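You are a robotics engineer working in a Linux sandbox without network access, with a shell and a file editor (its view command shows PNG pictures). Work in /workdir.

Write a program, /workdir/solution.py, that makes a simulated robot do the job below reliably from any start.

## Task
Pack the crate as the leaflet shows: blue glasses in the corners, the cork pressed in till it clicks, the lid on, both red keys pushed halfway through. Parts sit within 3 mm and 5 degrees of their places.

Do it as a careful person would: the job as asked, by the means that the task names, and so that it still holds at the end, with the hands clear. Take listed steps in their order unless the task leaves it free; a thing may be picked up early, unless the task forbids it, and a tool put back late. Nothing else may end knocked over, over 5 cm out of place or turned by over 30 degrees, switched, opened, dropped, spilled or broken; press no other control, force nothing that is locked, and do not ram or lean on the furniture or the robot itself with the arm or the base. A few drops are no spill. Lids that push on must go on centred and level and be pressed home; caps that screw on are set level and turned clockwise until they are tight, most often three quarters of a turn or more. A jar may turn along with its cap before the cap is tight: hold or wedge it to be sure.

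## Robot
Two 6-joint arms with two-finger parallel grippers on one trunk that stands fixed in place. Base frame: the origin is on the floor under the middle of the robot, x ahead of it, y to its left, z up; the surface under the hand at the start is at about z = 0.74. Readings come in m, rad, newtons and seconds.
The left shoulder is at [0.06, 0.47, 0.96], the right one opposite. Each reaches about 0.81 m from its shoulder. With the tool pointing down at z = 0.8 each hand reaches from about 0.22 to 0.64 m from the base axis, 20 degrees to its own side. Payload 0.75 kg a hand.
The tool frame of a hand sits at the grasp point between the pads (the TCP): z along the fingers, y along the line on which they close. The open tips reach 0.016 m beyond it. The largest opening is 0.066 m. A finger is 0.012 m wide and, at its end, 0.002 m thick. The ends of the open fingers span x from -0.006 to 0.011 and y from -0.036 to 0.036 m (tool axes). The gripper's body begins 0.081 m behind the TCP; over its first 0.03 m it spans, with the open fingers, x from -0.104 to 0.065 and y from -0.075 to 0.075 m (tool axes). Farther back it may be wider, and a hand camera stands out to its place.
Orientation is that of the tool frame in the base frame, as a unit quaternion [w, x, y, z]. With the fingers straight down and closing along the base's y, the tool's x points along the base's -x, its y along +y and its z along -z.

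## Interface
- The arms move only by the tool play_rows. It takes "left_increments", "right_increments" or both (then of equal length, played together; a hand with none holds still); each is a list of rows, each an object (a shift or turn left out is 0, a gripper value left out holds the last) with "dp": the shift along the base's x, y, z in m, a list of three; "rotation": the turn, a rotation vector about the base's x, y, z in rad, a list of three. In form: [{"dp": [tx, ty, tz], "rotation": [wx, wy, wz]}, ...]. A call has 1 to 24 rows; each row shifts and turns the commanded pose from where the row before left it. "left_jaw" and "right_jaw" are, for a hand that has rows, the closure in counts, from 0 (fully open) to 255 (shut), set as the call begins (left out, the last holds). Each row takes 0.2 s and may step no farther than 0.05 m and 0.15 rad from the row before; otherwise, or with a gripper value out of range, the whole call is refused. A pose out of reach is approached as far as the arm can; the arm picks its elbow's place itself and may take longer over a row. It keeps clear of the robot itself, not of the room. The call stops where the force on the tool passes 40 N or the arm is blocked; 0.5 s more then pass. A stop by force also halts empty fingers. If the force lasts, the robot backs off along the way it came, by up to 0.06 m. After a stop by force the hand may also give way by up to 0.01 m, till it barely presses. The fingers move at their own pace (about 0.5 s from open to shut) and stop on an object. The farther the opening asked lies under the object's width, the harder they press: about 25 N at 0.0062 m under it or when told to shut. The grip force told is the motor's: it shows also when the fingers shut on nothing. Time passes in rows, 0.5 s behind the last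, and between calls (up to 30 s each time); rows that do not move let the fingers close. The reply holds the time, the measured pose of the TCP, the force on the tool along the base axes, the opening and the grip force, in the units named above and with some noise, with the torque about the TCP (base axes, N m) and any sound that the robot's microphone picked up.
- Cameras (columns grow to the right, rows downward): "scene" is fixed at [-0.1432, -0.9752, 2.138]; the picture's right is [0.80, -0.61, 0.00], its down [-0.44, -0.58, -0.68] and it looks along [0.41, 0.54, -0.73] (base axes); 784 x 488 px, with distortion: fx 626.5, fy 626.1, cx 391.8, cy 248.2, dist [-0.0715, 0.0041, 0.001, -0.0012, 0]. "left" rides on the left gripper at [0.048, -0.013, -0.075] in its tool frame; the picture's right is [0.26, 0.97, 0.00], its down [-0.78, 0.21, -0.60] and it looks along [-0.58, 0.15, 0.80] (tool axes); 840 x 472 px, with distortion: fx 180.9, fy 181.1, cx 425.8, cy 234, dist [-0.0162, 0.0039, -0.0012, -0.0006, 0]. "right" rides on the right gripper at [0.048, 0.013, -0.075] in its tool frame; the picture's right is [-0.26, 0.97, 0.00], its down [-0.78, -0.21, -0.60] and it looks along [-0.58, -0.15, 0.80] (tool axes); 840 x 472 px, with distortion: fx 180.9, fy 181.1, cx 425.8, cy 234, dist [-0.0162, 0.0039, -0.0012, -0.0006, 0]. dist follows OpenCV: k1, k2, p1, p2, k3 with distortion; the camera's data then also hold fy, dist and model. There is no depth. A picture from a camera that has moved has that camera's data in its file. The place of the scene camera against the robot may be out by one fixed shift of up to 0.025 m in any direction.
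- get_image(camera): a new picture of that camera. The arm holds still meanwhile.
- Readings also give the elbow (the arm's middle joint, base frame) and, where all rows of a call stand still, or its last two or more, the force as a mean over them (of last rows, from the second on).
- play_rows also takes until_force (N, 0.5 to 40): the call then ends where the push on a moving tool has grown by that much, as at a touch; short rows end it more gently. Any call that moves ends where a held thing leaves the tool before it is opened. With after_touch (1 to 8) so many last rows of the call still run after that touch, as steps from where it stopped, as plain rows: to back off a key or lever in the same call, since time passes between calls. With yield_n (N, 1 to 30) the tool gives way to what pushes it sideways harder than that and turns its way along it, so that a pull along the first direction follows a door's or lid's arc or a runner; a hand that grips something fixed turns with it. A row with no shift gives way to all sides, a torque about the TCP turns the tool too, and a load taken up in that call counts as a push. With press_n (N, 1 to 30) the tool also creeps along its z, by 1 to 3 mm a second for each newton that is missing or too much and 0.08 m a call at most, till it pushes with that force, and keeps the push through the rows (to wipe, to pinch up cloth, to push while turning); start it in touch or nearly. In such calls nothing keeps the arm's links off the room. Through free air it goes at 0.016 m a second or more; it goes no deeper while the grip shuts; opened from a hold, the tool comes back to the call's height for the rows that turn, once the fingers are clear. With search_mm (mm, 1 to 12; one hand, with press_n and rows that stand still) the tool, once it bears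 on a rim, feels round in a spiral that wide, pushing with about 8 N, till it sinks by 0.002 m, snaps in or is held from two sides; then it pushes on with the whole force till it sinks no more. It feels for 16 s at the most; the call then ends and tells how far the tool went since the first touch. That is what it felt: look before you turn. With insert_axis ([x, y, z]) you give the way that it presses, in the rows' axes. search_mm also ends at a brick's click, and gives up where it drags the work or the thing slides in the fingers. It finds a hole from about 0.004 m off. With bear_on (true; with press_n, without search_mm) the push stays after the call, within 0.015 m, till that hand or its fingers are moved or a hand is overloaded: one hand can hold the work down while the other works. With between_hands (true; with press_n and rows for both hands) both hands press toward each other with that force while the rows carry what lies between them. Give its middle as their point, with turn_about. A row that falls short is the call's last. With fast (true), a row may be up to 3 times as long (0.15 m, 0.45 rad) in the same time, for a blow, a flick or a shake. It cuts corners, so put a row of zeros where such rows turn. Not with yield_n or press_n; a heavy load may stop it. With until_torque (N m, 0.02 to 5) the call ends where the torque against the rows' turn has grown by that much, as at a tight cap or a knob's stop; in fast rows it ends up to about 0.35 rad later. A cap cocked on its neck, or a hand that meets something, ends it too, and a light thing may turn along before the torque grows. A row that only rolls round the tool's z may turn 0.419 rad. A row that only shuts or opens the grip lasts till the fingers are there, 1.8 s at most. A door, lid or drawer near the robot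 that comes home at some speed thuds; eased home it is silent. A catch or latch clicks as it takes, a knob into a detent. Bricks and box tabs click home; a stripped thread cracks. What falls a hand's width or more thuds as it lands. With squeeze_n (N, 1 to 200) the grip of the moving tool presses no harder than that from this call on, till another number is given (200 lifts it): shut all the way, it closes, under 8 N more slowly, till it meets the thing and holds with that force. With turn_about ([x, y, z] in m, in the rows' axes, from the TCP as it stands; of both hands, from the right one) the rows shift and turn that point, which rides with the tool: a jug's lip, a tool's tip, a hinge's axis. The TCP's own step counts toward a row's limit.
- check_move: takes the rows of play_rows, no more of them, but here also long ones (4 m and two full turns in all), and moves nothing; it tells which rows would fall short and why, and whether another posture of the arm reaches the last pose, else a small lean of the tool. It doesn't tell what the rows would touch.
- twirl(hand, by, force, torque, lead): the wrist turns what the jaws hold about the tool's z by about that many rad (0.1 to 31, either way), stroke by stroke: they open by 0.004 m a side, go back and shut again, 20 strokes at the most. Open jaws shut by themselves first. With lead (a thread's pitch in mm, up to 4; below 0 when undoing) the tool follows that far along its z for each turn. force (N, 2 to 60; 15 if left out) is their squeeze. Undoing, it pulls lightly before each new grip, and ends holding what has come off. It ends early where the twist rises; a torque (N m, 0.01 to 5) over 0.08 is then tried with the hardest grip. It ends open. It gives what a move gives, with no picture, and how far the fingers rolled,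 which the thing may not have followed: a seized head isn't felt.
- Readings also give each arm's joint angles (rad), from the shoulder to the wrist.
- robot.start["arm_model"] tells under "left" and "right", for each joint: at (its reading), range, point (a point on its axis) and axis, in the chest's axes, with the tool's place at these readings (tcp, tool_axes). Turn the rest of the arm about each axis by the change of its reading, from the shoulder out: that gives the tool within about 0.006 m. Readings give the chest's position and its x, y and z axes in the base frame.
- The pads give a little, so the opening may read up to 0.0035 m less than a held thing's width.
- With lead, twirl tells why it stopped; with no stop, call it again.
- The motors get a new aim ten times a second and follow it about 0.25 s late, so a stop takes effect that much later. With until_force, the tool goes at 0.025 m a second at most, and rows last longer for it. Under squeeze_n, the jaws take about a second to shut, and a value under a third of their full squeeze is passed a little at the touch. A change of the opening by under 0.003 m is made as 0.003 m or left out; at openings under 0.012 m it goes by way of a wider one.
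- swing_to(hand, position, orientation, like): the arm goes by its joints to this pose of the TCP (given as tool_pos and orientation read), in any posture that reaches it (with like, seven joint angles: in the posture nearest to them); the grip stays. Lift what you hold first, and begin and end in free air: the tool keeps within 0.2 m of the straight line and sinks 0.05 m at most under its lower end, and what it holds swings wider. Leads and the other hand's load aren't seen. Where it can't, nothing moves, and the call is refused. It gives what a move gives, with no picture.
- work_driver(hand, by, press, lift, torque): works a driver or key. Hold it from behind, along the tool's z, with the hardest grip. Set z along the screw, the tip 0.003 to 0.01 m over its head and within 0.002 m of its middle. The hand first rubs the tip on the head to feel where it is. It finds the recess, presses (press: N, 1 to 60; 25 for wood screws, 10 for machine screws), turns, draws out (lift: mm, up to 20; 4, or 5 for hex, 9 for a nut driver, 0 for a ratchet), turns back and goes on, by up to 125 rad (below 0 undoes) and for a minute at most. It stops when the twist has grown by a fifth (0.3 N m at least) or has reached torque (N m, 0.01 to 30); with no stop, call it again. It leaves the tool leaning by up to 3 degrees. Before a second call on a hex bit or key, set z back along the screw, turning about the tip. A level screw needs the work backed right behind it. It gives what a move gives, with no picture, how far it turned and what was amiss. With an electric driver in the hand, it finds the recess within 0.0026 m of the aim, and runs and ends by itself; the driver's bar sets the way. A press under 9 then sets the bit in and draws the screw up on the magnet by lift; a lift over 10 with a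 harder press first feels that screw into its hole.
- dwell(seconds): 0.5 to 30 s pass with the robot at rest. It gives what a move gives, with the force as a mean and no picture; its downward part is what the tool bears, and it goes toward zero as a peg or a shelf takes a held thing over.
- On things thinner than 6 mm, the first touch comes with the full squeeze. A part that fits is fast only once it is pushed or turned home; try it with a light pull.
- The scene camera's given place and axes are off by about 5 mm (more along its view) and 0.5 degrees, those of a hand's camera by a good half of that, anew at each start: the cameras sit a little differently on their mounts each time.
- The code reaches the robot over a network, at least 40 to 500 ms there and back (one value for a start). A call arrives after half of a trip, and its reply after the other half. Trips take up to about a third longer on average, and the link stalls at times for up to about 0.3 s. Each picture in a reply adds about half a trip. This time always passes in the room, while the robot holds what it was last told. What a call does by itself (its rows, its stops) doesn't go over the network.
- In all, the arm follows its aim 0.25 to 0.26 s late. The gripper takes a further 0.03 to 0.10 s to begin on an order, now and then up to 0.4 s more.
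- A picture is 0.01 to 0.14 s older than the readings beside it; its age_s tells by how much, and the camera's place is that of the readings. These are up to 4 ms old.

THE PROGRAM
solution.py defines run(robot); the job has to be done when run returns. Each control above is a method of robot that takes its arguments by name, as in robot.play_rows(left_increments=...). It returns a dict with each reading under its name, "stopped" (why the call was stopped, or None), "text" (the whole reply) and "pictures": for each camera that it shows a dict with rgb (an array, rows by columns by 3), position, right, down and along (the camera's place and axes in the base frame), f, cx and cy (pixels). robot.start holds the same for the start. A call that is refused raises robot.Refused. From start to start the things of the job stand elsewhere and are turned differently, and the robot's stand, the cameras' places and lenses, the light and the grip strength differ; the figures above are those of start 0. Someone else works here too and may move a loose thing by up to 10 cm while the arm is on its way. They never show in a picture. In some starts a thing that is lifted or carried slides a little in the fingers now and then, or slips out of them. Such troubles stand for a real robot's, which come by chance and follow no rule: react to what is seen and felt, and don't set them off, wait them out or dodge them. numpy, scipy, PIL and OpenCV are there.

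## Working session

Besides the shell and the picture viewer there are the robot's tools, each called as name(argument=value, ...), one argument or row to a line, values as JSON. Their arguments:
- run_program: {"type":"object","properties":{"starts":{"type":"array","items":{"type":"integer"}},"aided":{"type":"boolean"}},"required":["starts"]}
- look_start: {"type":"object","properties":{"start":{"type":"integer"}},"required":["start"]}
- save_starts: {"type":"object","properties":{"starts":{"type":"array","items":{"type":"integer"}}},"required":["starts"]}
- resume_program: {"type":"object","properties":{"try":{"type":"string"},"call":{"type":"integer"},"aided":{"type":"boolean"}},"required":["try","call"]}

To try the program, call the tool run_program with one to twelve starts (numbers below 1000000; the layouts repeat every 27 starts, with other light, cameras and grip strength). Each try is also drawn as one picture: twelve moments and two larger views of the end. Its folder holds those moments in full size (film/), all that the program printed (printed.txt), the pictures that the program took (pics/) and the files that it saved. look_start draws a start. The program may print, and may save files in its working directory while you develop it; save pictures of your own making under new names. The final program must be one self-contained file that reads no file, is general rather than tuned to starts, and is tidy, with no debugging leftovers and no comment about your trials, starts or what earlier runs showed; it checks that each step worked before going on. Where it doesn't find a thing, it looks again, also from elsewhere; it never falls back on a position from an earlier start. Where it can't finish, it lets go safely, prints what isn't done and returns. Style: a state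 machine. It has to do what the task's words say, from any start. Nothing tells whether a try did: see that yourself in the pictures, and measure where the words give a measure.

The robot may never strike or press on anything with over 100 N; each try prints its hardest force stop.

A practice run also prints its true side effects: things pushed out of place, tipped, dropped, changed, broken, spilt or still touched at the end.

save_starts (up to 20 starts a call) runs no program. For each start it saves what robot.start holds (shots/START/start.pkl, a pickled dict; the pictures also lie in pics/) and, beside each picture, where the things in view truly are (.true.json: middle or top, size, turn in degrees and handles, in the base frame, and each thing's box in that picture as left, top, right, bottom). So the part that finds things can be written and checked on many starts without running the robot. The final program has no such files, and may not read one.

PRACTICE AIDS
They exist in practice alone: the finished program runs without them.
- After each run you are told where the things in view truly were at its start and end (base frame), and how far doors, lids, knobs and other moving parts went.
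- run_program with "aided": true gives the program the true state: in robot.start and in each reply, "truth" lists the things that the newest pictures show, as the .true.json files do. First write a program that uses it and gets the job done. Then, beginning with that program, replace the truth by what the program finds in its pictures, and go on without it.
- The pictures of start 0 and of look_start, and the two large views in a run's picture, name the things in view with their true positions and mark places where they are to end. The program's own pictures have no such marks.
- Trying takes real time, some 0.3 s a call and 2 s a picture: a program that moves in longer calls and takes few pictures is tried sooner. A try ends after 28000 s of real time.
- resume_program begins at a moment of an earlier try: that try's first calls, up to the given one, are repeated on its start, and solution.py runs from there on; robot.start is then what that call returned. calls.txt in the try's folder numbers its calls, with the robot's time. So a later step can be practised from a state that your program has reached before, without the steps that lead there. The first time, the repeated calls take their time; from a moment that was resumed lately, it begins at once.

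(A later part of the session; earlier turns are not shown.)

run_program(
  starts=[170,171,172,173,174,175,176,177,178,179,161],
  aided=true,
)

```text
start 170: the program ran to its end; ended at 961 s after 342 calls; force stops 0; side effects: none; picture: runs/022_start170/film.png
truly, at the start (base frame, m): plywood crate middle [0.464, 0.066, 0.798], turned -92.0 degrees; crate lid middle [0.714, -0.23, 0.757], turned -79.0 degrees; card divider middle [0.532, 0.297, 0.769], turned -92.0 degrees; card divider middle [0.566, 0.296, 0.769], turned -92.0 degrees; card divider middle [0.6, 0.296, 0.769], turned -92.0 degrees; card divider middle [0.634, 0.295, 0.769], turned -92.0 degrees; green flask middle [0.423, 0.391, 0.773], turned 162.0 degrees; red lid key middle [0.361, 0.302, 0.748], turned 149.0 degrees; red lid key middle [0.392, 0.212, 0.748], turned 141.0 degrees; blue cordial glass middle [0.537, -0.132, 0.779], turned 84.0 degrees; blue cordial glass middle [0.531, -0.197, 0.779], turned 84.0 degrees; blue cordial glass middle [0.524, -0.263, 0.779], turned 84.0 degrees; blue cordial glass middle [0.517, -0.329, 0.779], turned 84.0 degrees; orange cordial glass middle [0.472, -0.125, 0.779], turned 84.0 degrees; orange cordial glass middle [0.465, -0.191, 0.779], turned 84.0 degrees; orange cordial glass middle [0.458, -0.256, 0.779], turned 84.0 degrees
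truly, at the end (base frame, m): plywood crate middle [0.31, 0.006, 0.798], turned -89.0 degrees; crate lid middle [0.714, -0.23, 0.757], turned -79.0 degrees; card divider middle [0.532, 0.297, 0.769], turned -92.0 degrees; card divider middle [0.566, 0.296, 0.769], turned -92.0 degrees; card divider middle [0.6, 0.295, 0.769], turned -92.0 degrees; card divider middle [0.634, 0.294, 0.769], turned -92.0 degrees; green flask middle [0.311, 0.006, 0.777], turned 160.0 degrees; red lid key middle [0.361, 0.302, 0.748], turned 149.0 degrees; red lid key middle [0.262, 0.203, 0.748], turned 91.0 degrees; blue cordial glass middle [0.537, -0.132, 0.779], turned 84.0 degrees; blue cordial glass middle [0.531, -0.197, 0.779], turned 84.0 degrees; blue cordial glass middle [0.524, -0.263, 0.779], turned 84.0 degrees; blue cordial glass middle [0.517, -0.329, 0.779], turned 84.0 degrees; orange cordial glass middle [0.472, -0.125, 0.779], turned 84.0 degrees; orange cordial glass middle [0.465, -0.191, 0.779], turned 84.0 degrees; orange cordial glass middle [0.458, -0.256, 0.779], turned 84.0 degrees

start 171: the program ran to its end; ended at 946 s after 355 calls; force stops 0; side effects: none; picture: runs/022_start171/film.png
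truly, at the start (base frame, m): plywood crate middle [0.494, 0.046, 0.798], turned -91.0 degrees; crate lid middle [0.723, -0.243, 0.757], turned -81.0 degrees; card divider middle [0.528, 0.31, 0.769], turned -90.0 degrees; card divider middle [0.562, 0.31, 0.769], turned -90.0 degrees; card divider middle [0.596, 0.31, 0.769], turned -90.0 degrees; card divider middle [0.63, 0.31, 0.769], turned -90.0 degrees; green flask middle [0.288, 0.342, 0.769], turned -144.0 degrees; red lid key middle [0.513, 0.187, 0.753], turned -44.0 degrees; red lid key middle [0.35, 0.186, 0.748], turned 57.0 degrees; blue cordial glass middle [0.548, -0.117, 0.779], turned 87.0 degrees; blue cordial glass middle [0.544, -0.183, 0.779], turned 87.0 degrees; blue cordial glass middle [0.54, -0.249, 0.779], turned 87.0 degrees; blue cordial glass middle [0.536, -0.315, 0.779], turned 87.0 degrees; orange cordial glass middle [0.482, -0.113, 0.779], turned 87.0 degrees; orange cordial glass middle [0.478, -0.179, 0.779], turned 87.0 degrees; orange cordial glass middle [0.474, -0.245, 0.779], turned 87.0 degrees
truly, at the end (base frame, m): plywood crate middle [0.314, 0.003, 0.798], turned -89.0 degrees; crate lid middle [0.723, -0.243, 0.757], turned -81.0 degrees; card divider middle [0.528, 0.31, 0.769], turned -90.0 degrees; card divider middle [0.562, 0.31, 0.769], turned -90.0 degrees; card divider middle [0.596, 0.31, 0.769], turned -90.0 degrees; card divider middle [0.63, 0.31, 0.769], turned -90.0 degrees; green flask middle [0.315, 0.003, 0.777], turned -24.0 degrees; red lid key middle [0.513, 0.187, 0.753], turned -44.0 degrees; red lid key middle [0.35, 0.186, 0.748], turned 57.0 degrees; blue cordial glass middle [0.548, -0.117, 0.779], turned 87.0 degrees; blue cordial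 glass middle [0.544, -0.183, 0.779], turned 87.0 degrees; blue cordial glass middle [0.54, -0.249, 0.779], turned 87.0 degrees; blue cordial glass middle [0.536, -0.315, 0.779], turned 87.0 degrees; orange cordial glass middle [0.482, -0.113, 0.779], turned 87.0 degrees; orange cordial glass middle [0.478, -0.179, 0.779], turned 87.0 degrees; orange cordial glass middle [0.474, -0.245, 0.779], turned 87.0 degrees

start 172: the program ran to its end; ended at 479 s after 221 calls; force stops 0; side effects: none; picture: runs/022_start172/film.png
truly, at the start (base frame, m): plywood crate middle [0.516, -0.056, 0.798], turned -87.0 degrees; crate lid middle [0.762, -0.308, 0.757], turned -93.0 degrees; card divider middle [0.561, 0.202, 0.769], turned -89.0 degrees; card divider middle [0.595, 0.203, 0.769], turned -89.0 degrees; card divider middle [0.629, 0.204, 0.769], turned -89.0 degrees; card divider middle [0.663, 0.205, 0.769], turned -89.0 degrees; green flask middle [0.468, 0.29, 0.777], turned -169.0 degrees; red lid key middle [0.591, 0.073, 0.746], turned 151.0 degrees; red lid key middle [0.649, 0.361, 0.748], turned 12.0 degrees; blue cordial glass middle [0.588, -0.231, 0.779], turned 90.0 degrees; blue cordial glass middle [0.588, -0.297, 0.779], turned 90.0 degrees; blue cordial glass middle [0.588, -0.363, 0.779], turned 90.0 degrees; blue cordial glass middle [0.588, -0.429, 0.779], turned 90.0 degrees; orange cordial glass middle [0.522, -0.231, 0.779], turned 90.0 degrees; orange cordial glass middle [0.522, -0.297, 0.779], turned 90.0 degrees; orange cordial glass middle [0.522, -0.363, 0.779], turned 90.0 degrees
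truly, at the end (base frame, m): plywood crate middle [0.316, 0.002, 0.798], turned -90.0 degrees; crate lid middle [0.762, -0.308, 0.757], turned -93.0 degrees; card divider middle [0.561, 0.202, 0.769], turned -89.0 degrees; card divider middle [0.595, 0.203, 0.769], turned -89.0 degrees; card divider middle [0.629, 0.204, 0.769], turned -89.0 degrees; card divider middle [0.663, 0.204, 0.769], turned -89.0 degrees; green flask middle [0.314, 0.001, 0.777], turned 27.0 degrees; red lid key middle [0.591, 0.073, 0.746], turned 151.0 degrees; red lid key middle [0.649, 0.361, 0.748], turned 12.0 degrees; blue cordial glass middle [0.588, -0.231, 0.779], turned 90.0 degrees; blue cordial glass middle [0.588, -0.297, 0.779], turned 90.0 degrees; blue cordial glass middle [0.588, -0.363, 0.779], turned 90.0 degrees; blue cordial glass middle [0.588, -0.429, 0.779], turned 90.0 degrees; orange cordial glass middle [0.522, -0.231, 0.779], turned 90.0 degrees; orange cordial glass middle [0.522, -0.297, 0.779], turned 90.0 degrees; orange cordial glass middle [0.522, -0.363, 0.779], turned 90.0 degrees

start 173: the program ran to its end; ended at 651 s after 299 calls; force stops 0; side effects: none; picture: runs/022_start173/film.png
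truly, at the start (base frame, m): plywood crate middle [0.503, 0.035, 0.798], turned -90.0 degrees; crate lid middle [0.707, -0.219, 0.757], turned -82.0 degrees; card divider middle [0.536, 0.308, 0.769], turned -90.0 degrees; card divider middle [0.57, 0.309, 0.769], turned -90.0 degrees; card divider middle [0.604, 0.309, 0.769], turned -90.0 degrees; card divider middle [0.638, 0.309, 0.769], turned -90.0 degrees; green flask middle [0.358, 0.333, 0.769], turned 123.0 degrees; red lid key middle [0.313, 0.204, 0.748], turned -144.0 degrees; red lid key middle [0.377, 0.085, 0.748], turned -96.0 degrees; blue cordial glass middle [0.538, -0.131, 0.779], turned 90.0 degrees; blue cordial glass middle [0.538, -0.197, 0.779], turned 90.0 degrees; blue cordial glass middle [0.538, -0.263, 0.779], turned 90.0 degrees; blue cordial glass middle [0.538, -0.329, 0.779], turned 90.0 degrees; orange cordial glass middle [0.472, -0.131, 0.779], turned 90.0 degrees; orange cordial glass middle [0.472, -0.197, 0.779], turned 90.0 degrees; orange cordial glass middle [0.472, -0.263, 0.779], turned 90.0 degrees
truly, at the end (base frame, m): plywood crate middle [0.312, 0.0, 0.798], turned -89.0 degrees; crate lid middle [0.707, -0.219, 0.757], turned -82.0 degrees; card divider middle [0.285, 0.0, 0.769], turned 91.0 degrees; card divider middle [0.34, 0.001, 0.769], turned -89.0 degrees; card divider middle [0.601, 0.309, 0.769], turned -90.0 degrees; card divider middle [0.635, 0.31, 0.769], turned -90.0 degrees; green flask middle [0.358, 0.333, 0.769], turned 123.0 degrees; red lid key middle [0.313, 0.204, 0.748], turned -144.0 degrees; red lid key middle [0.266, 0.263, 0.748], turned 30.0 degrees; blue cordial glass middle [0.538, -0.131, 0.779], turned 90.0 degrees; blue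 cordial glass middle [0.538, -0.197, 0.779], turned 90.0 degrees; blue cordial glass middle [0.538, -0.263, 0.779], turned 90.0 degrees; blue cordial glass middle [0.538, -0.329, 0.779], turned 90.0 degrees; orange cordial glass middle [0.472, -0.131, 0.779], turned 90.0 degrees; orange cordial glass middle [0.472, -0.197, 0.779], turned 90.0 degrees; orange cordial glass middle [0.472, -0.263, 0.779], turned 90.0 degrees

start 174: the program ran to its end; ended at 364 s after 182 calls; force stops 0; side effects: none; picture: runs/022_start174/film.png
truly, at the start (base frame, m): plywood crate middle [0.464, 0.073, 0.798], turned -89.0 degrees; crate lid middle [0.729, -0.173, 0.757], turned -112.0 degrees; card divider middle [0.532, 0.369, 0.769], turned -95.0 degrees; card divider middle [0.566, 0.367, 0.769], turned -95.0 degrees; card divider middle [0.6, 0.364, 0.769], turned -95.0 degrees; card divider middle [0.634, 0.361, 0.769], turned -95.0 degrees; green flask middle [0.432, 0.485, 0.773], turned 68.0 degrees; red lid key middle [0.607, 0.088, 0.748], turned -53.0 degrees; red lid key middle [0.426, 0.324, 0.753], turned -150.0 degrees; blue cordial glass middle [0.542, -0.091, 0.779], turned 87.0 degrees; blue cordial glass middle [0.538, -0.157, 0.779], turned 87.0 degrees; blue cordial glass middle [0.535, -0.223, 0.779], turned 87.0 degrees; blue cordial glass middle [0.531, -0.289, 0.779], turned 87.0 degrees; orange cordial glass middle [0.476, -0.087, 0.779], turned 87.0 degrees; orange cordial glass middle [0.472, -0.153, 0.779], turned 87.0 degrees; orange cordial glass middle [0.469, -0.219, 0.779], turned 87.0 degrees
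truly, at the end (base frame, m): plywood crate middle [0.314, 0.003, 0.798], turned -89.0 degrees; crate lid middle [0.729, -0.173, 0.757], turned -112.0 degrees; card divider middle [0.341, 0.004, 0.769], turned -89.0 degrees; card divider middle [0.286, 0.002, 0.769], turned -89.0 degrees; card divider middle [0.314, -0.024, 0.769], turned 1.0 degrees; card divider middle [0.632, 0.361, 0.769], turned -95.0 degrees; green flask middle [0.43, 0.485, 0.773], turned 68.0 degrees; red lid key middle [0.607, 0.088, 0.748], turned -53.0 degrees; red lid key middle [0.424, 0.325, 0.753], turned -148.0 degrees; blue cordial glass middle [0.542, -0.091, 0.779], turned 87.0 degrees; blue cordial glass middle [0.538, -0.157, 0.779], turned 87.0 degrees; blue cordial glass middle [0.535, -0.223, 0.779], turned 87.0 degrees; blue cordial glass middle [0.531, -0.289, 0.779], turned 87.0 degrees; orange cordial glass middle [0.476, -0.087, 0.779], turned 87.0 degrees; orange cordial glass middle [0.472, -0.153, 0.779], turned 87.0 degrees; orange cordial glass middle [0.469, -0.219, 0.779], turned 87.0 degrees

start 175: the program ran to its end; ended at 552 s after 266 calls; force stops 0; side effects: none; picture: runs/022_start175/film.png
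truly, at the start (base frame, m): plywood crate middle [0.54, 0.0, 0.798], turned -90.0 degrees; crate lid middle [0.746, -0.294, 0.757], turned -91.0 degrees; card divider middle [0.571, 0.259, 0.769], turned -91.0 degrees; card divider middle [0.605, 0.258, 0.769], turned -91.0 degrees; card divider middle [0.639, 0.258, 0.769], turned -91.0 degrees; card divider middle [0.673, 0.257, 0.769], turned -91.0 degrees; green flask middle [0.487, 0.39, 0.773], turned 133.0 degrees; red lid key middle [0.663, 0.083, 0.748], turned 72.0 degrees; red lid key middle [0.378, 0.118, 0.748], turned 110.0 degrees; blue cordial glass middle [0.585, -0.175, 0.779], turned 90.0 degrees; blue cordial glass middle [0.586, -0.241, 0.779], turned 90.0 degrees; blue cordial glass middle [0.586, -0.307, 0.779], turned 90.0 degrees; blue cordial glass middle [0.587, -0.373, 0.779], turned 90.0 degrees; orange cordial glass middle [0.519, -0.175, 0.779], turned 90.0 degrees; orange cordial glass middle [0.52, -0.241, 0.779], turned 90.0 degrees; orange cordial glass middle [0.52, -0.307, 0.779], turned 90.0 degrees
truly, at the end (base frame, m): plywood crate middle [0.317, 0.001, 0.798], turned -90.0 degrees; crate lid middle [0.746, -0.294, 0.757], turned -91.0 degrees; card divider middle [0.344, 0.001, 0.769], turned -90.0 degrees; card divider middle [0.353, 0.383, 0.741], turned -120.0 degrees; card divider middle [0.64, 0.257, 0.769], turned -91.0 degrees; card divider middle [0.674, 0.257, 0.769], turned -91.0 degrees; green flask middle [0.487, 0.39, 0.773], turned 134.0 degrees; red lid key middle [0.663, 0.083, 0.748], turned 72.0 degrees; red lid key middle [0.327, 0.201, 0.748], turned 30.0 degrees; blue cordial glass middle [0.585, -0.175, 0.779], turned 90.0 degrees; blue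 cordial glass middle [0.586, -0.241, 0.779], turned 90.0 degrees; blue cordial glass middle [0.586, -0.307, 0.779], turned 90.0 degrees; blue cordial glass middle [0.587, -0.373, 0.779], turned 90.0 degrees; orange cordial glass middle [0.519, -0.175, 0.779], turned 90.0 degrees; orange cordial glass middle [0.52, -0.241, 0.779], turned 90.0 degrees; orange cordial glass middle [0.52, -0.307, 0.779], turned 90.0 degrees

start 176: the program ran to its end; ended at 649 s after 309 calls; force stops 0; side effects: none; picture: runs/022_start176/film.png
truly, at the start (base frame, m): plywood crate middle [0.477, 0.065, 0.798], turned -90.0 degrees; crate lid middle [0.714, -0.23, 0.757], turned -95.0 degrees; card divider middle [0.527, 0.303, 0.769], turned -90.0 degrees; card divider middle [0.561, 0.303, 0.769], turned -90.0 degrees; card divider middle [0.595, 0.303, 0.769], turned -90.0 degrees; card divider middle [0.629, 0.303, 0.769], turned -90.0 degrees; green flask middle [0.416, 0.465, 0.769], turned 172.0 degrees; red lid key middle [0.655, 0.064, 0.748], turned -90.0 degrees; red lid key middle [0.439, 0.236, 0.756], turned -132.0 degrees; blue cordial glass middle [0.528, -0.126, 0.779], turned 95.0 degrees; blue cordial glass middle [0.534, -0.192, 0.779], turned 95.0 degrees; blue cordial glass middle [0.54, -0.258, 0.779], turned 95.0 degrees; blue cordial glass middle [0.547, -0.323, 0.779], turned 95.0 degrees; orange cordial glass middle [0.463, -0.132, 0.779], turned 95.0 degrees; orange cordial glass middle [0.469, -0.198, 0.779], turned 95.0 degrees; orange cordial glass middle [0.475, -0.264, 0.779], turned 95.0 degrees
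truly, at the end (base frame, m): plywood crate middle [0.319, 0.005, 0.798], turned -90.0 degrees; crate lid middle [0.714, -0.23, 0.757], turned -95.0 degrees; card divider middle [0.494, 0.302, 0.749], turned -90.0 degrees; card divider middle [0.346, 0.004, 0.769], turned 90.0 degrees; card divider middle [0.594, 0.302, 0.769], turned -90.0 degrees; card divider middle [0.628, 0.302, 0.769], turned -90.0 degrees; green flask middle [0.416, 0.465, 0.769], turned 172.0 degrees; red lid key middle [0.655, 0.064, 0.748], turned -90.0 degrees; red lid key middle [0.438, 0.237, 0.756], turned -132.0 degrees; blue cordial glass middle [0.528, -0.126, 0.779], turned 95.0 degrees; blue cordial glass middle [0.534, -0.192, 0.779], turned 95.0 degrees; blue cordial glass middle [0.54, -0.258, 0.779], turned 95.0 degrees; blue cordial glass middle [0.547, -0.323, 0.779], turned 95.0 degrees; orange cordial glass middle [0.463, -0.132, 0.779], turned 95.0 degrees; orange cordial glass middle [0.469, -0.198, 0.779], turned 95.0 degrees; orange cordial glass middle [0.475, -0.264, 0.779], turned 95.0 degrees

start 177: the program ran to its end; ended at 617 s after 280 calls; force stops 0; side effects: none; picture: runs/022_start177/film.png
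truly, at the start (base frame, m): plywood crate middle [0.471, 0.06, 0.798], turned -84.0 degrees; crate lid middle [0.706, -0.258, 0.757], turned -82.0 degrees; card divider middle [0.528, 0.31, 0.769], turned -90.0 degrees; card divider middle [0.562, 0.31, 0.769], turned -90.0 degrees; card divider middle [0.596, 0.31, 0.769], turned -90.0 degrees; card divider middle [0.63, 0.31, 0.769], turned -90.0 degrees; green flask middle [0.333, 0.376, 0.769], turned 167.0 degrees; red lid key middle [0.318, 0.282, 0.748], turned 20.0 degrees; red lid key middle [0.627, 0.123, 0.748], turned 32.0 degrees; blue cordial glass middle [0.538, -0.149, 0.779], turned 90.0 degrees; blue cordial glass middle [0.539, -0.215, 0.779], turned 90.0 degrees; blue cordial glass middle [0.539, -0.281, 0.779], turned 90.0 degrees; blue cordial glass middle [0.539, -0.347, 0.779], turned 90.0 degrees; orange cordial glass middle [0.472, -0.149, 0.779], turned 90.0 degrees; orange cordial glass middle [0.473, -0.215, 0.779], turned 90.0 degrees; orange cordial glass middle [0.473, -0.281, 0.779], turned 90.0 degrees
truly, at the end (base frame, m): plywood crate middle [0.315, -0.003, 0.798], turned -90.0 degrees; crate lid middle [0.315, -0.003, 0.839], turned -89.0 degrees; card divider middle [0.528, 0.31, 0.769], turned -90.0 degrees; card divider middle [0.562, 0.31, 0.769], turned -90.0 degrees; card divider middle [0.596, 0.31, 0.769], turned -90.0 degrees; card divider middle [0.63, 0.31, 0.769], turned -90.0 degrees; green flask middle [0.333, 0.376, 0.769], turned 167.0 degrees; red lid key middle [0.315, -0.097, 0.838], turned 91.0 degrees; red lid key middle [0.627, 0.123, 0.748], turned 32.0 degrees; blue cordial glass middle [0.538, -0.153, 0.779], turned 90.0 degrees; blue cordial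 glass middle [0.539, -0.215, 0.779], turned 90.0 degrees; blue cordial glass middle [0.539, -0.281, 0.779], turned 90.0 degrees; blue cordial glass middle [0.539, -0.347, 0.779], turned 90.0 degrees; orange cordial glass middle [0.472, -0.149, 0.779], turned 90.0 degrees; orange cordial glass middle [0.473, -0.215, 0.779], turned 90.0 degrees; orange cordial glass middle [0.473, -0.281, 0.779], turned 90.0 degrees

start 178: the program ran to its end; ended at 311 s after 137 calls; force stops 0; side effects: none; picture: runs/022_start178/film.png
truly, at the start (base frame, m): plywood crate middle [0.491, 0.115, 0.798], turned -90.0 degrees; crate lid middle [0.72, -0.183, 0.757], turned -92.0 degrees; card divider middle [0.534, 0.362, 0.769], turned -84.0 degrees; card divider middle [0.568, 0.366, 0.769], turned -84.0 degrees; card divider middle [0.602, 0.369, 0.769], turned -84.0 degrees; card divider middle [0.636, 0.372, 0.769], turned -84.0 degrees; green flask middle [0.419, 0.474, 0.773], turned -51.0 degrees; red lid key middle [0.327, 0.254, 0.748], turned -68.0 degrees; red lid key middle [0.635, 0.081, 0.748], turned -125.0 degrees; blue cordial glass middle [0.538, -0.081, 0.779], turned 90.0 degrees; blue cordial glass middle [0.538, -0.147, 0.779], turned 90.0 degrees; blue cordial glass middle [0.538, -0.213, 0.779], turned 90.0 degrees; blue cordial glass middle [0.538, -0.279, 0.779], turned 90.0 degrees; orange cordial glass middle [0.472, -0.081, 0.779], turned 90.0 degrees; orange cordial glass middle [0.472, -0.147, 0.779], turned 90.0 degrees; orange cordial glass middle [0.472, -0.213, 0.779], turned 90.0 degrees
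truly, at the end (base frame, m): plywood crate middle [0.309, 0.003, 0.798], turned -90.0 degrees; crate lid middle [0.72, -0.183, 0.757], turned -92.0 degrees; card divider middle [0.534, 0.362, 0.769], turned -84.0 degrees; card divider middle [0.568, 0.366, 0.769], turned -84.0 degrees; card divider middle [0.602, 0.369, 0.769], turned -84.0 degrees; card divider middle [0.636, 0.372, 0.769], turned -84.0 degrees; green flask middle [0.419, 0.474, 0.773], turned -51.0 degrees; red lid key middle [0.327, 0.254, 0.748], turned -68.0 degrees; red lid key middle [0.635, 0.081, 0.748], turned -125.0 degrees; blue cordial glass middle [0.365, 0.059, 0.783], turned 104.0 degrees; blue cordial glass middle [0.538, -0.147, 0.779], turned 90.0 degrees; blue cordial glass middle [0.538, -0.213, 0.779], turned 90.0 degrees; blue cordial glass middle [0.538, -0.279, 0.779], turned 90.0 degrees; orange cordial glass middle [0.472, -0.081, 0.779], turned 90.0 degrees; orange cordial glass middle [0.472, -0.147, 0.779], turned 90.0 degrees; orange cordial glass middle [0.472, -0.213, 0.779], turned 90.0 degrees

start 179: the program ran to its end; ended at 356 s after 172 calls; force stops 0; side effects: none; picture: runs/022_start179/film.png
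truly, at the start (base frame, m): plywood crate middle [0.463, 0.062, 0.798], turned -100.0 degrees; crate lid middle [0.728, -0.251, 0.757], turned -105.0 degrees; card divider middle [0.528, 0.31, 0.769], turned -90.0 degrees; card divider middle [0.562, 0.31, 0.769], turned -90.0 degrees; card divider middle [0.596, 0.31, 0.769], turned -90.0 degrees; card divider middle [0.63, 0.31, 0.769], turned -90.0 degrees; green flask middle [0.274, 0.323, 0.769], turned 144.0 degrees; red lid key middle [0.389, 0.255, 0.748], turned -172.0 degrees; red lid key middle [0.607, 0.175, 0.746], turned 151.0 degrees; blue cordial glass middle [0.543, -0.148, 0.779], turned 87.0 degrees; blue cordial glass middle [0.54, -0.214, 0.779], turned 87.0 degrees; blue cordial glass middle [0.537, -0.28, 0.779], turned 87.0 degrees; blue cordial glass middle [0.533, -0.346, 0.779], turned 87.0 degrees; orange cordial glass middle [0.477, -0.145, 0.779], turned 87.0 degrees; orange cordial glass middle [0.474, -0.211, 0.779], turned 87.0 degrees; orange cordial glass middle [0.471, -0.277, 0.779], turned 87.0 degrees
truly, at the end (base frame, m): plywood crate middle [0.32, -0.001, 0.798], turned -90.0 degrees; crate lid middle [0.32, 0.0, 0.839], turned -90.0 degrees; card divider middle [0.528, 0.31, 0.769], turned -90.0 degrees; card divider middle [0.562, 0.31, 0.769], turned -90.0 degrees; card divider middle [0.596, 0.31, 0.769], turned -90.0 degrees; card divider middle [0.63, 0.31, 0.769], turned -90.0 degrees; green flask middle [0.274, 0.323, 0.769], turned 144.0 degrees; red lid key middle [0.321, -0.096, 0.838], turned -90.0 degrees; red lid key middle [0.607, 0.175, 0.746], turned 151.0 degrees; blue cordial glass middle [0.543, -0.148, 0.779], turned 87.0 degrees; blue cordial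 glass middle [0.54, -0.214, 0.779], turned 87.0 degrees; blue cordial glass middle [0.537, -0.28, 0.779], turned 87.0 degrees; blue cordial glass middle [0.533, -0.346, 0.779], turned 87.0 degrees; orange cordial glass middle [0.477, -0.145, 0.779], turned 87.0 degrees; orange cordial glass middle [0.474, -0.211, 0.779], turned 87.0 degrees; orange cordial glass middle [0.471, -0.277, 0.779], turned 87.0 degrees

start 161: the program ran to its end; ended at 452 s after 212 calls; force stops 0; side effects: none; picture: runs/022_start161/film.png
truly, at the start (base frame, m): plywood crate middle [0.478, 0.113, 0.798], turned -78.0 degrees; crate lid middle [0.704, -0.196, 0.757], turned -99.0 degrees; card divider middle [0.528, 0.36, 0.769], turned -90.0 degrees; card divider middle [0.562, 0.36, 0.769], turned -90.0 degrees; card divider middle [0.596, 0.36, 0.769], turned -90.0 degrees; card divider middle [0.63, 0.36, 0.769], turned -90.0 degrees; green flask middle [0.416, 0.466, 0.773], turned 90.0 degrees; red lid key middle [0.388, 0.281, 0.748], turned -53.0 degrees; red lid key middle [0.336, 0.348, 0.748], turned -40.0 degrees; blue cordial glass middle [0.538, -0.081, 0.779], turned 90.0 degrees; blue cordial glass middle [0.538, -0.147, 0.779], turned 90.0 degrees; blue cordial glass middle [0.538, -0.213, 0.779], turned 90.0 degrees; blue cordial glass middle [0.538, -0.279, 0.779], turned 90.0 degrees; orange cordial glass middle [0.472, -0.081, 0.779], turned 90.0 degrees; orange cordial glass middle [0.472, -0.147, 0.779], turned 90.0 degrees; orange cordial glass middle [0.472, -0.213, 0.779], turned 90.0 degrees
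truly, at the end (base frame, m): plywood crate middle [0.311, 0.002, 0.798], turned -90.0 degrees; crate lid middle [0.311, 0.003, 0.839], turned -90.0 degrees; card divider middle [0.528, 0.36, 0.769], turned -90.0 degrees; card divider middle [0.562, 0.36, 0.769], turned -90.0 degrees; card divider middle [0.596, 0.36, 0.769], turned -90.0 degrees; card divider middle [0.63, 0.36, 0.769], turned -90.0 degrees; green flask middle [0.416, 0.466, 0.773], turned 90.0 degrees; red lid key middle [0.31, -0.092, 0.838], turned 90.0 degrees; red lid key middle [0.311, 0.096, 0.838], turned -90.0 degrees; blue cordial glass middle [0.538, -0.081, 0.779], turned 90.0 degrees; blue cordial glass middle [0.538, -0.147, 0.779], turned 90.0 degrees; blue cordial glass middle [0.538, -0.213, 0.779], turned 90.0 degrees; blue cordial glass middle [0.538, -0.279, 0.779], turned 90.0 degrees; orange cordial glass middle [0.472, -0.081, 0.779], turned 90.0 degrees; orange cordial glass middle [0.472, -0.147, 0.779], turned 90.0 degrees; orange cordial glass middle [0.472, -0.213, 0.779], turned 90.0 degrees
```

```bash
cd /workdir; for s in 161 170 171 172 177 178 179; do echo "== $s"; grep -v "compare\|  track\|short\|watcher\|sight\|brink\|check0\|seated\|pushed\|pressed\|probe\|shut" runs/022_start$s/log.txt | awk '/INJECT|trouble/{f=1} f' | cut -c1-135 | head -32; done
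```

```text
== 161
  90  30  224 trouble: the crate is not where it was
  99  32  249 refind crate [75.5 75.4 75.3 62.0 61.9] [290.1 80.7 740.5]
  99  32  249 take crate left 0.0 [290.1 80.7 797.8] lean 10 stretch 0.479 to [315.0 0.0 740.0]
 139  43  320   check lid True [0.1 0.6 0.6 -0.0 0.5 0.0]
 139  43  320   TRUE crate lid [0.0 1.0 99.0] yaw 0.0 tilt 0 crate [6.4 -0.9 -0.4]
 139  43  320 take key left 3.6 [394.2 280.9 747.5] lean 11 stretch 0.443 to [316.7 -93.4 837.0]
 175  55  382   check key True [-1.2 0.2 -0.4 0.3 -0.6 -0.3]
 175  55  382   TRUE red lid key [-1.0 -94.0 98.0] yaw 0.0 tilt 0 crate [4.9 1.6 -0.3]
 175  55  382 take key left 2.2 [342.8 348.2 747.9] lean 11 stretch 0.37 to [316.4 98.1 837.0]
 210  67  441   check key True [0.2 -1.2 0.1 -0.1 -0.3 0.3]
 210  67  441   TRUE red lid key [0.0 94.0 98.0] yaw 0.0 tilt 0 crate [5.2 0.7 -0.4]
 212  67  452 not done: the divider with its slots up is not in its place
 212  67  452 not done: the divider with its slots up is not in its place
 212  67  452 not done: the divider with its slots down is not in its place
 212  67  452 not done: the divider with its slots down is not in its place
 212  67  452 not done: the flask is not in its place
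 212  67  452 not done: the cork is not in its place
 212  67  452 not done: the blue glass is not in its place
 212  67  452 not done: the blue glass is not in its place
 212  67  452 not done: the blue glass is not in its place
 212  67  452 not done: the blue glass is not in its place
 212  67  452 not done: the orange glass is not in its place
 212  67  452 not done: the orange glass is not in its place
 212  67  452 not done: the orange glass is not in its place
 212  67  452 not done: the orange glass is not in its place
 212  67  452 END cpu 42.689894933 MB 321
== 170
  82  28  214 trouble: the crate is not where it was
  89  30  234 refind crate [78.7 78.6 78.6 60.4 60.4] [362.5 28.9 740.3]
  89  30  234 take crate right 0.3 [362.5 28.9 797.8] lean 5 stretch 0.537 to [315.0 0.0 740.0]
 139  41  324   check flask True [0.1 -0.9 0.0 -0.1 0.0 0.0]
 139  41  324   TRUE green flask [1.0 -0.0 37.0] yaw 69.0 tilt 0 crate [2.7 -2.6 -0.5]
 139  41  324 take cork left 1.3 [481.2 325.6 756.7] lean 2 stretch 0.452 to [312.7 3.4 796.7]
 149  43  350 take cork left 1.5 [482.3 325.7 763.0] lean 22 stretch 0.409 to [312.7 3.4 796.7]
 154  44  364 take cork left 1.3 [480.9 323.3 765.4] lean 18 stretch 0.443 to [312.7 3.4 796.7]
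 160  46  380 take cork left 1.3 [481.6 325.5 758.3] lean 4 stretch 0.453 to [312.7 3.4 796.7]
 174  48  412 INJECT drop cork [436.1 145.1 900.5]
 176  48  416 trouble: injected slip
 184  50  430 found cork 0.76 1.0 [408.9 136.9 748.8] 3
 184  50  430 take cork left 1.3 [408.9 136.9 748.8] lean 3 stretch 0.485 to [312.8 3.5 797.1]
 189  52  440 take cork left 2.2 [410.5 138.0 752.5] lean 13 stretch 0.445 to [312.8 3.5 797.1]
 194  53  454 take key left 2.9 [396.7 207.8 747.6] lean 5 stretch 0.425 to [330.0 200.0 748.0]
 215  55  529   down [0.1 -0.0 -1.0 -0.1 0.2 0.0] 53.0 [0.4 0.3 1.1]
 218  56  534   TRUE red lid key [326.0 203.0 748.0] 30.0 0
 218  56  534 take key left 2.6 [329.7 199.8 747.6] lean 5 stretch 0.403 to [330.0 200.0 748.0]
 237  58  598   down [0.4 -0.6 -1.1 -0.1 0.2 -0.4] 53.0 [-0.6 1.2 0.8]
 240  59  602   TRUE red lid key [326.0 204.0 748.0] 31.0 0
 240  59  602 take key left 3.2 [330.1 199.1 746.9] lean 2 stretch 0.39 to [270.0 200.0 748.0]
 260  61  669   down [0.5 -0.5 -0.3 -0.5 0.3 -0.2] 53.0 [1.2 -2.3 4.1]
 263  62  673   TRUE red lid key [262.0 203.0 748.0] 91.0 0
 263  62  673 trouble: the cork is out of reach
 283  70  747 take cork left 7.5 [407.3 139.6 750.1] lean 5 stretch 0.465 to [391.7 203.0 742.7]
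 287  71  764 take cork left 10.9 [408.3 138.8 746.5] lean 0 stretch 0.485 to [390.0 200.0 740.0]
 290  72  770 trouble: the cork is out of reach
 309  80  841 take cork left 8.0 [407.2 139.0 750.0] lean 5 stretch 0.466 to [391.7 203.0 742.7]
 314  81  860 take cork left 10.2 [408.3 138.8 746.0] lean 0 stretch 0.485 to [390.0 200.0 740.0]
 317  82  865 trouble: the cork is out of reach
 336  90  936 take cork left 8.7 [407.3 138.7 749.7] lean 5 stretch 0.466 to [391.7 203.0 742.7]
 342  91  961 not done: the cork is not in its place
== 171
 133  36  292 INJECT drop cork [333.0 14.4 897.8]
 135  36  297 trouble: injected slip
 165  48  378 found cork 0.55 0.81 [536.5 -491.0 747.3] 6
 165  48  378 take cork right 1.2 [536.5 -491.0 747.3] lean 16 stretch 0.474 to [315.8 1.3 796.5]
 168  49  392 take cork right 8.7 [530.8 -492.9 749.6] lean 45 stretch 0.429 to [332.4 -262.4 742.7]
 172  50  402 take cork right 2.9 [526.5 -486.8 745.5] lean 18 stretch 0.415 to [315.8 1.3 796.5]
 175  51  410 take cork right 7.5 [520.3 -479.8 753.2] lean 30 stretch 0.474 to [330.9 -203.3 742.7]
 188  53  448 trouble: the fingers missed the cork
 215  63  504 take cork right 6.2 [504.2 -482.1 766.8] lean 20 stretch 0.47 to [331.7 -203.0 742.7]
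 221  65  528 trouble: the cork is not where it was
 248  75  586 take cork right 6.8 [503.4 -483.7 768.2] lean 25 stretch 0.471 to [332.4 -262.4 742.7]
 252  76  606 take cork right 8.8 [493.8 -492.0 770.2] lean 35 stretch 0.565 to [332.4 -202.4 742.7]
 266  78  635 trouble: the fingers missed the cork
 275  80  650 found cork 0.59 0.8 [323.8 -101.6 752.5] 7
 293  88  690 trouble: the cork is out of reach
 313  96  763 trouble: the cork is out of reach
 334 104  837 trouble: the cork is out of reach
 354 112  911 trouble: the cork is out of reach
 355 112  946 not done: the cork is not in its place
 355 112  946 not done: the divider with its slots up is not in its place
 355 112  946 not done: the divider with its slots up is not in its place
 355 112  946 not done: the divider with its slots down is not in its place
 355 112  946 not done: the divider with its slots down is not in its place
 355 112  946 not done: the blue glass is not in its place
 355 112  946 not done: the blue glass is not in its place
 355 112  946 not done: the blue glass is not in its place
 355 112  946 not done: the blue glass is not in its place
 355 112  946 not done: the orange glass is not in its place
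 355 112  946 not done: the orange glass is not in its place
 355 112  946 not done: the orange glass is not in its place
 355 112  946 not done: the orange glass is not in its place
 355 112  946 not done: the lid is not in its place
== 172
  82  26  200 INJECT drop flask [469.4 239.8 937.7]
  84  26  204 trouble: injected slip
 109  36  255 found flask 0.5 0.94 [409.5 243.5 760.2] 97
 109  36  255 found cork 0.62 1.0 [349.5 257.0 749.8] 51
 109  36  255 take flask left 8.0 [409.5 243.5 760.2] lean 30 stretch 0.337 to [279.8 200.0 748.0]
 131  38  326   down [-0.5 0.2 0.7 0.7 0.1 -0.2] 44.9 [0.5 -1.0 -0.4]
 134  39  329   TRUE green flask [288.0 200.0 769.0] -164.0 0
 134  39  329 take flask left 0.9 [288.5 199.3 767.4] lean 3 stretch 0.352 to [315.7 1.7 746.7]
 181  49  402   check flask True [-0.6 -1.8 -0.8 -0.1 -0.0 0.0]
 181  49  402   TRUE green flask [-1.0 -1.0 37.0] yaw -63.0 tilt 0 crate [0.1 -0.3 -0.1]
 181  49  402 take cork left 1.3 [349.5 257.0 749.8] lean 41 stretch 0.501 to [316.1 1.7 796.7]
 217  57  465   check corked flask True [-1.1 -1.2 0.1 -0.2 0.4 -0.0]
 217  57  465   TRUE green flask [-2.0 -1.0 37.0] yaw -63.0 tilt 0 crate [0.2 -0.9 -0.0]
 221  57  479 not done: the divider with its slots up is not in its place
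 221  57  479 not done: the divider with its slots up is not in its place
 221  57  479 not done: the divider with its slots down is not in its place
 221  57  479 not done: the divider with its slots down is not in its place
 221  57  479 not done: the blue glass is not in its place
 221  57  479 not done: the blue glass is not in its place
 221  57  479 not done: the blue glass is not in its place
 221  57  479 not done: the blue glass is not in its place
 221  57  479 not done: the orange glass is not in its place
 221  57  479 not done: the orange glass is not in its place
 221  57  479 not done: the orange glass is not in its place
 221  57  479 not done: the orange glass is not in its place
 221  57  479 not done: the lid is not in its place
 221  57  479 not done: the key is not in its place
 221  57  479 not done: the key is not in its place
 221  57  479 END cpu 75.378126436 MB 314
== 177
  81  28  186 INJECT drop lid [522.8 -74.0 923.2]
  83  28  190 trouble: injected slip
  97  32  223 refind crate [80.0 80.0 80.0 53.7 53.6] [318.2 -78.9 740.9]
 115  40  278 take crate right 0.0 [318.1 -78.9 798.5] lean 10 stretch 0.497 to [315.0 0.0 740.0]
 151  51  371 found orange glass 0.45 0.71 [474.5 -214.2 778.5] 1
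 151  51  371 found orange glass 0.37 0.84 [504.1 273.0 787.8] 1
 151  51  371 found lid 0.59 0.92 [532.2 -54.6 797.4] 23
 151  51  371 take lid left 2.1 [532.2 -54.6 797.4] lean 35 stretch 0.586 to [316.1 -1.8 821.3]
 191  61  453   check lid True [0.4 -0.0 0.5 0.0 0.2 0.3]
 191  61  453   TRUE crate lid [1.0 0.0 99.0] yaw 0.0 tilt 0 crate [1.2 1.0 0.1]
 191  61  453 take key left 3.8 [317.5 283.5 748.2] lean 20 stretch 0.372 to [315.4 -96.5 837.0]
 205  63  484 INJECT drop key [327.6 -21.8 895.7]
 207  63  488 trouble: injected slip
 220  67  512 found blue glass 0.71 0.92 [541.9 -153.2 778.2] 1
 220  67  512 found key 0.76 0.96 [332.3 -53.2 837.8] 0
 220  67  512 take key right 5.8 [332.3 -53.2 837.8] lean 0 stretch 0.511 to [330.0 -200.0 748.0]
 240  69  556   down [-0.1 0.5 -0.2 0.3 0.7 -0.1] 10.8 [0.2 0.3 2.0]
 243  70  560   TRUE red lid key [328.0 -201.0 748.0] -60.0 0
 243  70  560 take key right 2.5 [329.3 -200.2 747.6] lean 10 stretch 0.368 to [316.3 -97.4 836.7]
 278  82  607   check key True [0.3 0.7 0.0 -0.1 0.0 0.2]
 278  82  607   TRUE red lid key [0.0 -94.0 98.0] yaw 1.0 tilt 0 crate [1.3 0.8 0.5]
 280  82  617 not done: the divider with its slots up is not in its place
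 280  82  617 not done: the divider with its slots up is not in its place
 280  82  617 not done: the divider with its slots down is not in its place
 280  82  617 not done: the divider with its slots down is not in its place
 280  82  617 not done: the flask is not in its place
 280  82  617 not done: the cork is not in its place
 280  82  617 not done: the blue glass is not in its place
 280  82  617 not done: the blue glass is not in its place
 280  82  617 not done: the blue glass is not in its place
 280  82  617 not done: the blue glass is not in its place
 280  82  617 not done: the orange glass is not in its place
== 178
  79  26  188 INJECT drop blue glass [523.0 -62.0 938.2]
  81  26  191 trouble: injected slip
  95  30  226 refind crate [76.5 76.4 76.2 61.4 61.1] [334.0 67.4 739.6]
  95  30  226 found blue glass 0.62 0.88 [523.2 -63.4 778.0] 0
  95  30  226 take crate left 0.0 [334.0 67.4 797.8] lean 10 stretch 0.518 to [315.0 0.0 740.0]
 111  33  262 take blue glass right 0.9 [523.2 -63.4 778.0] lean 20 stretch 0.552 to [371.4 55.6 747.5]
 135  38  304   check blue glass True [0.7 1.4 -0.3 -0.1 0.3 0.0]
 135  38  304   TRUE blue cordial glass [56.0 56.0 43.0] yaw 14.0 tilt 0 crate [6.0 -0.9 -0.6]
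 137  38  311 not done: the divider with its slots up is not in its place
 137  38  311 not done: the divider with its slots up is not in its place
 137  38  311 not done: the divider with its slots down is not in its place
 137  38  311 not done: the divider with its slots down is not in its place
 137  38  311 not done: the flask is not in its place
 137  38  311 not done: the cork is not in its place
 137  38  311 not done: the blue glass is not in its place
 137  38  311 not done: the blue glass is not in its place
 137  38  311 not done: the blue glass is not in its place
 137  38  311 not done: the orange glass is not in its place
 137  38  311 not done: the orange glass is not in its place
 137  38  311 not done: the orange glass is not in its place
 137  38  311 not done: the orange glass is not in its place
 137  38  311 not done: the lid is not in its place
 137  38  311 not done: the key is not in its place
 137  38  311 not done: the key is not in its place
 137  38  311 END cpu 40.322381351 MB 317
== 179
  82  28  193 INJECT drop lid [338.9 -1.2 919.1]
  84  28  197 trouble: injected slip
  98  32  229 found lid 0.77 0.89 [469.2 1.8 791.2] 16
  98  32  229 take lid left 2.4 [469.2 1.8 791.2] lean 24 stretch 0.574 to [316.0 1.1 820.8]
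 132  42  288   check lid True [0.2 0.2 0.6 0.0 0.3 -0.2]
 132  42  288   TRUE crate lid [0.0 1.0 99.0] yaw 0.0 tilt 0 crate [-4.9 3.5 -0.0]
 132  42  288 take key left 3.3 [383.8 256.2 748.0] lean 9 stretch 0.434 to [315.0 -92.0 837.0]
 168  54  342   check key True [0.4 -1.3 -0.3 0.2 -0.0 -0.0]
 168  54  342   TRUE red lid key [1.0 -95.0 98.0] yaw 0.0 tilt 0 crate [-4.7 2.5 0.3]
 172  54  356 not done: the divider with its slots up is not in its place
 172  54  356 not done: the divider with its slots up is not in its place
 172  54  356 not done: the divider with its slots down is not in its place
 172  54  356 not done: the divider with its slots down is not in its place
 172  54  356 not done: the flask is not in its place
 172  54  356 not done: the cork is not in its place
 172  54  356 not done: the blue glass is not in its place
 172  54  356 not done: the blue glass is not in its place
 172  54  356 not done: the blue glass is not in its place
 172  54  356 not done: the blue glass is not in its place
 172  54  356 not done: the orange glass is not in its place
 172  54  356 not done: the orange glass is not in its place
 172  54  356 not done: the orange glass is not in its place
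 172  54  356 not done: the orange glass is not in its place
 172  54  356 not done: the key is not in its place
 172  54  356 END cpu 44.187168567 MB 313
```

```bash
cd /workdir && for s in 173 174 175 176; do echo "== $s"; grep -v "compare\|  track\|short\|watcher\|sight\|brink\|check0\|seated\|pushed\|pressed\|probe\|not done" runs/022_start$s/log.txt | sed 's/divider with its slots //' | awk '/INJECT|trouble/{f=1} f' | cut -c1-135 | head -36; done; sed -n '/take cork/,$p' runs/022_start170/log.txt | grep "cork" | cut -c1-150
```

```text
== 173
 102  29  246 INJECT drop up [520.1 224.8 918.3]
 104  29  250 trouble: injected slip
 112  31  264 found up 0.6 1.0 [538.6 300.0 767.3] 3
 112  31  264 take up left 0.8 [538.6 300.0 767.3] lean 3 stretch 0.495 to [344.0 2.1 747.5]
 123  33  284   shut [0.4 -0.2 -0.8 0.5 0.3 -0.1] opening 0.0 [0.7 -0.5 1.5]
 124  33  286 trouble: the fingers missed the up
 132  35  302 found up 0.63 1.0 [540.0 313.1 758.2] 5
 149  43  336 refind crate [72.6 72.6 72.6 56.1 56.1] [289.7 -47.7 740.6]
 149  43  336 take crate right 0.0 [289.7 -47.7 797.8] lean 10 stretch 0.505 to [315.0 0.0 740.0]
 158  45  361   shut [-1.3 0.0 0.1 -0.0 -0.2 0.2] opening 8.8 [-1.7 -1.3 6.4]
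 165  46  373 take up left 3.7 [539.9 313.1 757.8] lean 5 stretch 0.489 to [342.5 -1.3 747.5]
 175  48  395   shut [0.1 -0.8 1.1 -0.1 0.0 0.2] opening 16.0 [-1.9 -0.2 5.0]
 176  48  398 trouble: the fingers missed the up
 186  50  420 found up 0.76 1.0 [495.5 228.5 751.7] 92
 203  58  460 take up left 2.2 [572.1 304.0 769.0] lean 0 stretch 0.537 to [342.0 -1.6 748.2]
 215  60  490   shut [1.1 -0.3 -2.3 0.6 -0.5 -0.2] opening 2.0 [0.4 0.1 4.9]
 240  68  531   check up True [0.3 0.9 0.4 0.1 -0.0 -0.1]
 240  68  531   TRUE card divider [28.0 0.5 29.0] yaw 0.0 tilt 0 crate [2.9 -3.5 -0.3]
 240  68  531 take up left 1.0 [495.1 229.2 749.6] lean 1 stretch 0.522 to [420.0 14.8 911.1]
 255  70  562   shut [0.0 0.5 -2.9 0.3 -0.3 0.2] opening 41.5 [0.1 1.1 4.9]
 258  70  572   TRUE card divider [340.0 1.0 769.0] -89.0 0
 258  70  572 take up right 1.0 [419.5 -0.1 925.0] lean 46 stretch 0.473 to [287.4 -3.9 747.5]
 267  72  587   shut [-1.6 3.1 -1.8 -0.4 -0.2 0.0] opening 2.0 [-3.8 -2.5 0.5]
 294  80  635   check up True [0.5 -0.1 -0.5 0.0 -0.1 -0.1]
 294  80  635   TRUE card divider [-27.0 0.5 29.0] yaw 0.0 tilt 0 crate [2.7 -3.0 -0.3]
 299  80  651 END cpu 62.877975093 MB 326
== 174
== 175
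 144  39  296 INJECT drop up [304.4 -0.2 917.0]
 146  39  299 trouble: injected slip
 158  43  323 found up 0.62 1.0 [307.5 -0.4 771.8] 1
 158  43  323 take up left 0.0 [307.5 -0.4 771.8] lean 1 stretch 0.539 to [291.1 -1.4 747.2]
 167  45  342   shut [-1.3 -0.1 1.1 -0.1 -0.2 0.4] opening 2.1 [1.4 -1.3 4.2]
 175  47  356 trouble: the up does not show in the fingers
 197  57  407 trouble: the up does not show in the fingers
 213  63  442 trouble: the up is out of reach
 223  67  462 trouble: the up is out of reach
 232  71  480 trouble: the up is out of reach
 241  75  498 trouble: the up is out of reach
 250  79  517 trouble: the up is out of reach
 260  79  540   down [0.1 -0.5 -0.9 0.1 -0.0 -0.4] 2.0999999999999996 [0.6 -0.3 2.0]
 263  80  543 trouble: the up is not where it was put
 266  80  552 END cpu 62.331098365 MB 316
== 176
  79  26  177 INJECT drop up [526.2 292.1 916.7]
  81  26  180 trouble: injected slip
  88  28  192 found up 0.65 1.0 [523.7 306.7 768.4] 1
  88  28  192 take up left 0.7 [523.7 306.7 768.4] lean 1 stretch 0.491 to [343.0 1.7 747.5]
  98  30  210   shut [-1.4 -0.4 0.6 -0.0 0.2 0.2] opening 0.0 [1.4 -0.4 1.7]
  99  30  212 trouble: the fingers missed the up
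 108  32  227 found up 0.63 1.0 [516.6 313.9 759.6] 4
 125  40  258 take up left 0.3 [560.4 297.1 769.7] lean 0 stretch 0.525 to [343.1 1.5 746.9]
 136  42  284   shut [-0.3 0.3 -0.4 0.1 -0.2 0.5] opening 2.2 [0.4 1.1 6.4]
 162  50  324   check up True [-0.3 -0.1 0.0 0.0 0.1 -0.1]
 162  50  324   TRUE card divider [27.0 -1.0 29.0] yaw 0.0 tilt 0 crate [-2.1 -2.3 -0.1]
 162  50  324 trouble: the up is out of reach
 186  58  372 trouble: the up is out of reach
 206  66  416 trouble: the up is out of reach
 226  74  459 trouble: the up is out of reach
 246  82  502 trouble: the up is out of reach
 268  90  549 trouble: the up is out of reach
 288  98  594 trouble: the up is out of reach
 308 106  639 trouble: the up is out of reach
 309 106  649 END cpu 78.043776901 MB 320
 139  41  324 take cork left 1.3 [481.2 325.6 756.7] lean 2 stretch 0.452 to [312.7 3.4 796.7]
 147  42  345   track cork 0.71 0.48 0.56 0.58 0.59 0.65 tint 1.0 40 [-1.3 -1.2 0.8] [0.6 -0.8 -0.0]
 149  43  350   track cork 0.69 0.35 0.74 0.71 0.74 0.74 tint 1.0 82 [6.8 4.3 7.1] [34.6 0.3 -99.4]
 149  43  350 take cork left 1.5 [482.3 325.7 763.0] lean 22 stretch 0.409 to [312.7 3.4 796.7]
 154  44  364   track cork 0.57 0.42 0.7 0.68 0.71 0.7 tint 1.0 40 [-6.2 -8.6 1.4] [5.0 17.5 -129.5]
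 154  44  364 take cork left 1.3 [480.9 323.3 765.4] lean 18 stretch 0.443 to [312.7 3.4 796.7]
 158  45  376   track cork 0.72 0.43 0.64 0.58 0.57 0.75 tint 1.0 40 [3.3 -1.4 1.5] [-14.1 -12.0 10.3]
 160  46  380   track cork 0.55 0.43 0.61 0.6 0.61 0.73 tint 1.0 90 [-2.2 7.2 -9.1] [-6.0 40.0 153.9]
 160  46  380 take cork left 1.3 [481.6 325.5 758.3] lean 4 stretch 0.453 to [312.7 3.4 796.7]
 164  47  392   track cork 0.75 0.39 tint 1.0 40 [-0.8 -0.3 1.2] [0.2 1.2 0.0]
 166  48  395   track cork 0.76 0.49 tint 1.0 82 [0.3 0.3 0.3] [-0.2 -0.1 0.0]
 174  48  412 INJECT drop cork [436.1 145.1 900.5]
 184  50  430 found cork 0.76 1.0 [408.9 136.9 748.8] 3
 184  50  430 take cork left 1.3 [408.9 136.9 748.8] lean 3 stretch 0.485 to [312.8 3.5 797.1]
 187  51  437   track cork 0.81 0.52 tint 1.0 40 [0.5 -0.2 -0.4] [-0.2 -0.3 0.0]
 189  52  440   track cork 0.69 0.48 0.71 0.72 0.73 0.76 tint 1.0 78 [4.9 4.5 5.1] [29.4 7.7 -133.3]
 189  52  440 take cork left 2.2 [410.5 138.0 752.5] lean 13 stretch 0.445 to [312.8 3.5 797.1]
 194  53  454   track cork 0.58 0.5 0.68 0.69 0.79 0.8 tint 1.0 54 [-11.9 2.4 -5.1] [24.2 17.6 70.9]
 263  62  673 trouble: the cork is out of reach
 283  70  747   track cork 0.74 0.57 tint 1.0 108 [0.0 1.5 5.1] [0.8 -0.4 -0.8]
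 283  70  747 take cork left 7.5 [407.3 139.6 750.1] lean 5 stretch 0.465 to [391.7 203.0 742.7]
 287  71  764   track cork 0.77 0.59 tint 1.0 54 [1.1 -0.8 -3.6] [-0.3 -0.2 0.1]
 287  71  764 take cork left 10.9 [408.3 138.8 746.5] lean 0 stretch 0.485 to [390.0 200.0 740.0]
 290  72  770   track cork 0.8 0.54 tint 1.0 54 [0.3 -0.3 -2.0] [-0.2 -0.4 -0.2]
 290  72  770 trouble: the cork is out of reach
 309  80  841   track cork 0.75 0.54 tint 0.99 126 [-1.5 0.3 5.4] [-0.8 0.7 1.5]
 309  80  841 take cork left 8.0 [407.2 139.0 750.0] lean 5 stretch 0.466 to [391.7 203.0 742.7]
 314  81  860   track cork 0.79 0.53 tint 1.0 54 [1.2 -0.1 -4.0] [0.7 -0.2 -0.7]
 314  81  860 take cork left 10.2 [408.3 138.8 746.0] lean 0 stretch 0.485 to [390.0 200.0 740.0]
 317  82  865   track cork 0.79 0.52 tint 1.0 54 [0.2 0.0 -1.2] [0.4 -0.8 -0.9]
 317  82  865 trouble: the cork is out of reach
 336  90  936   track cork 0.7 0.54 0.57 0.57 0.7 0.72 tint 1.0 113 [-1.1 0.2 5.2] [1.7 1.2 -0.3]
 336  90  936 take cork left 8.7 [407.3 138.7 749.7] lean 5 stretch 0.466 to [391.7 203.0 742.7]
 340  91  954   track cork 0.79 0.52 tint 1.0 54 [1.1 -0.5 -4.0] [-1.7 -1.0 0.6]
 342  91  961 not done: the cork is not in its place
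```

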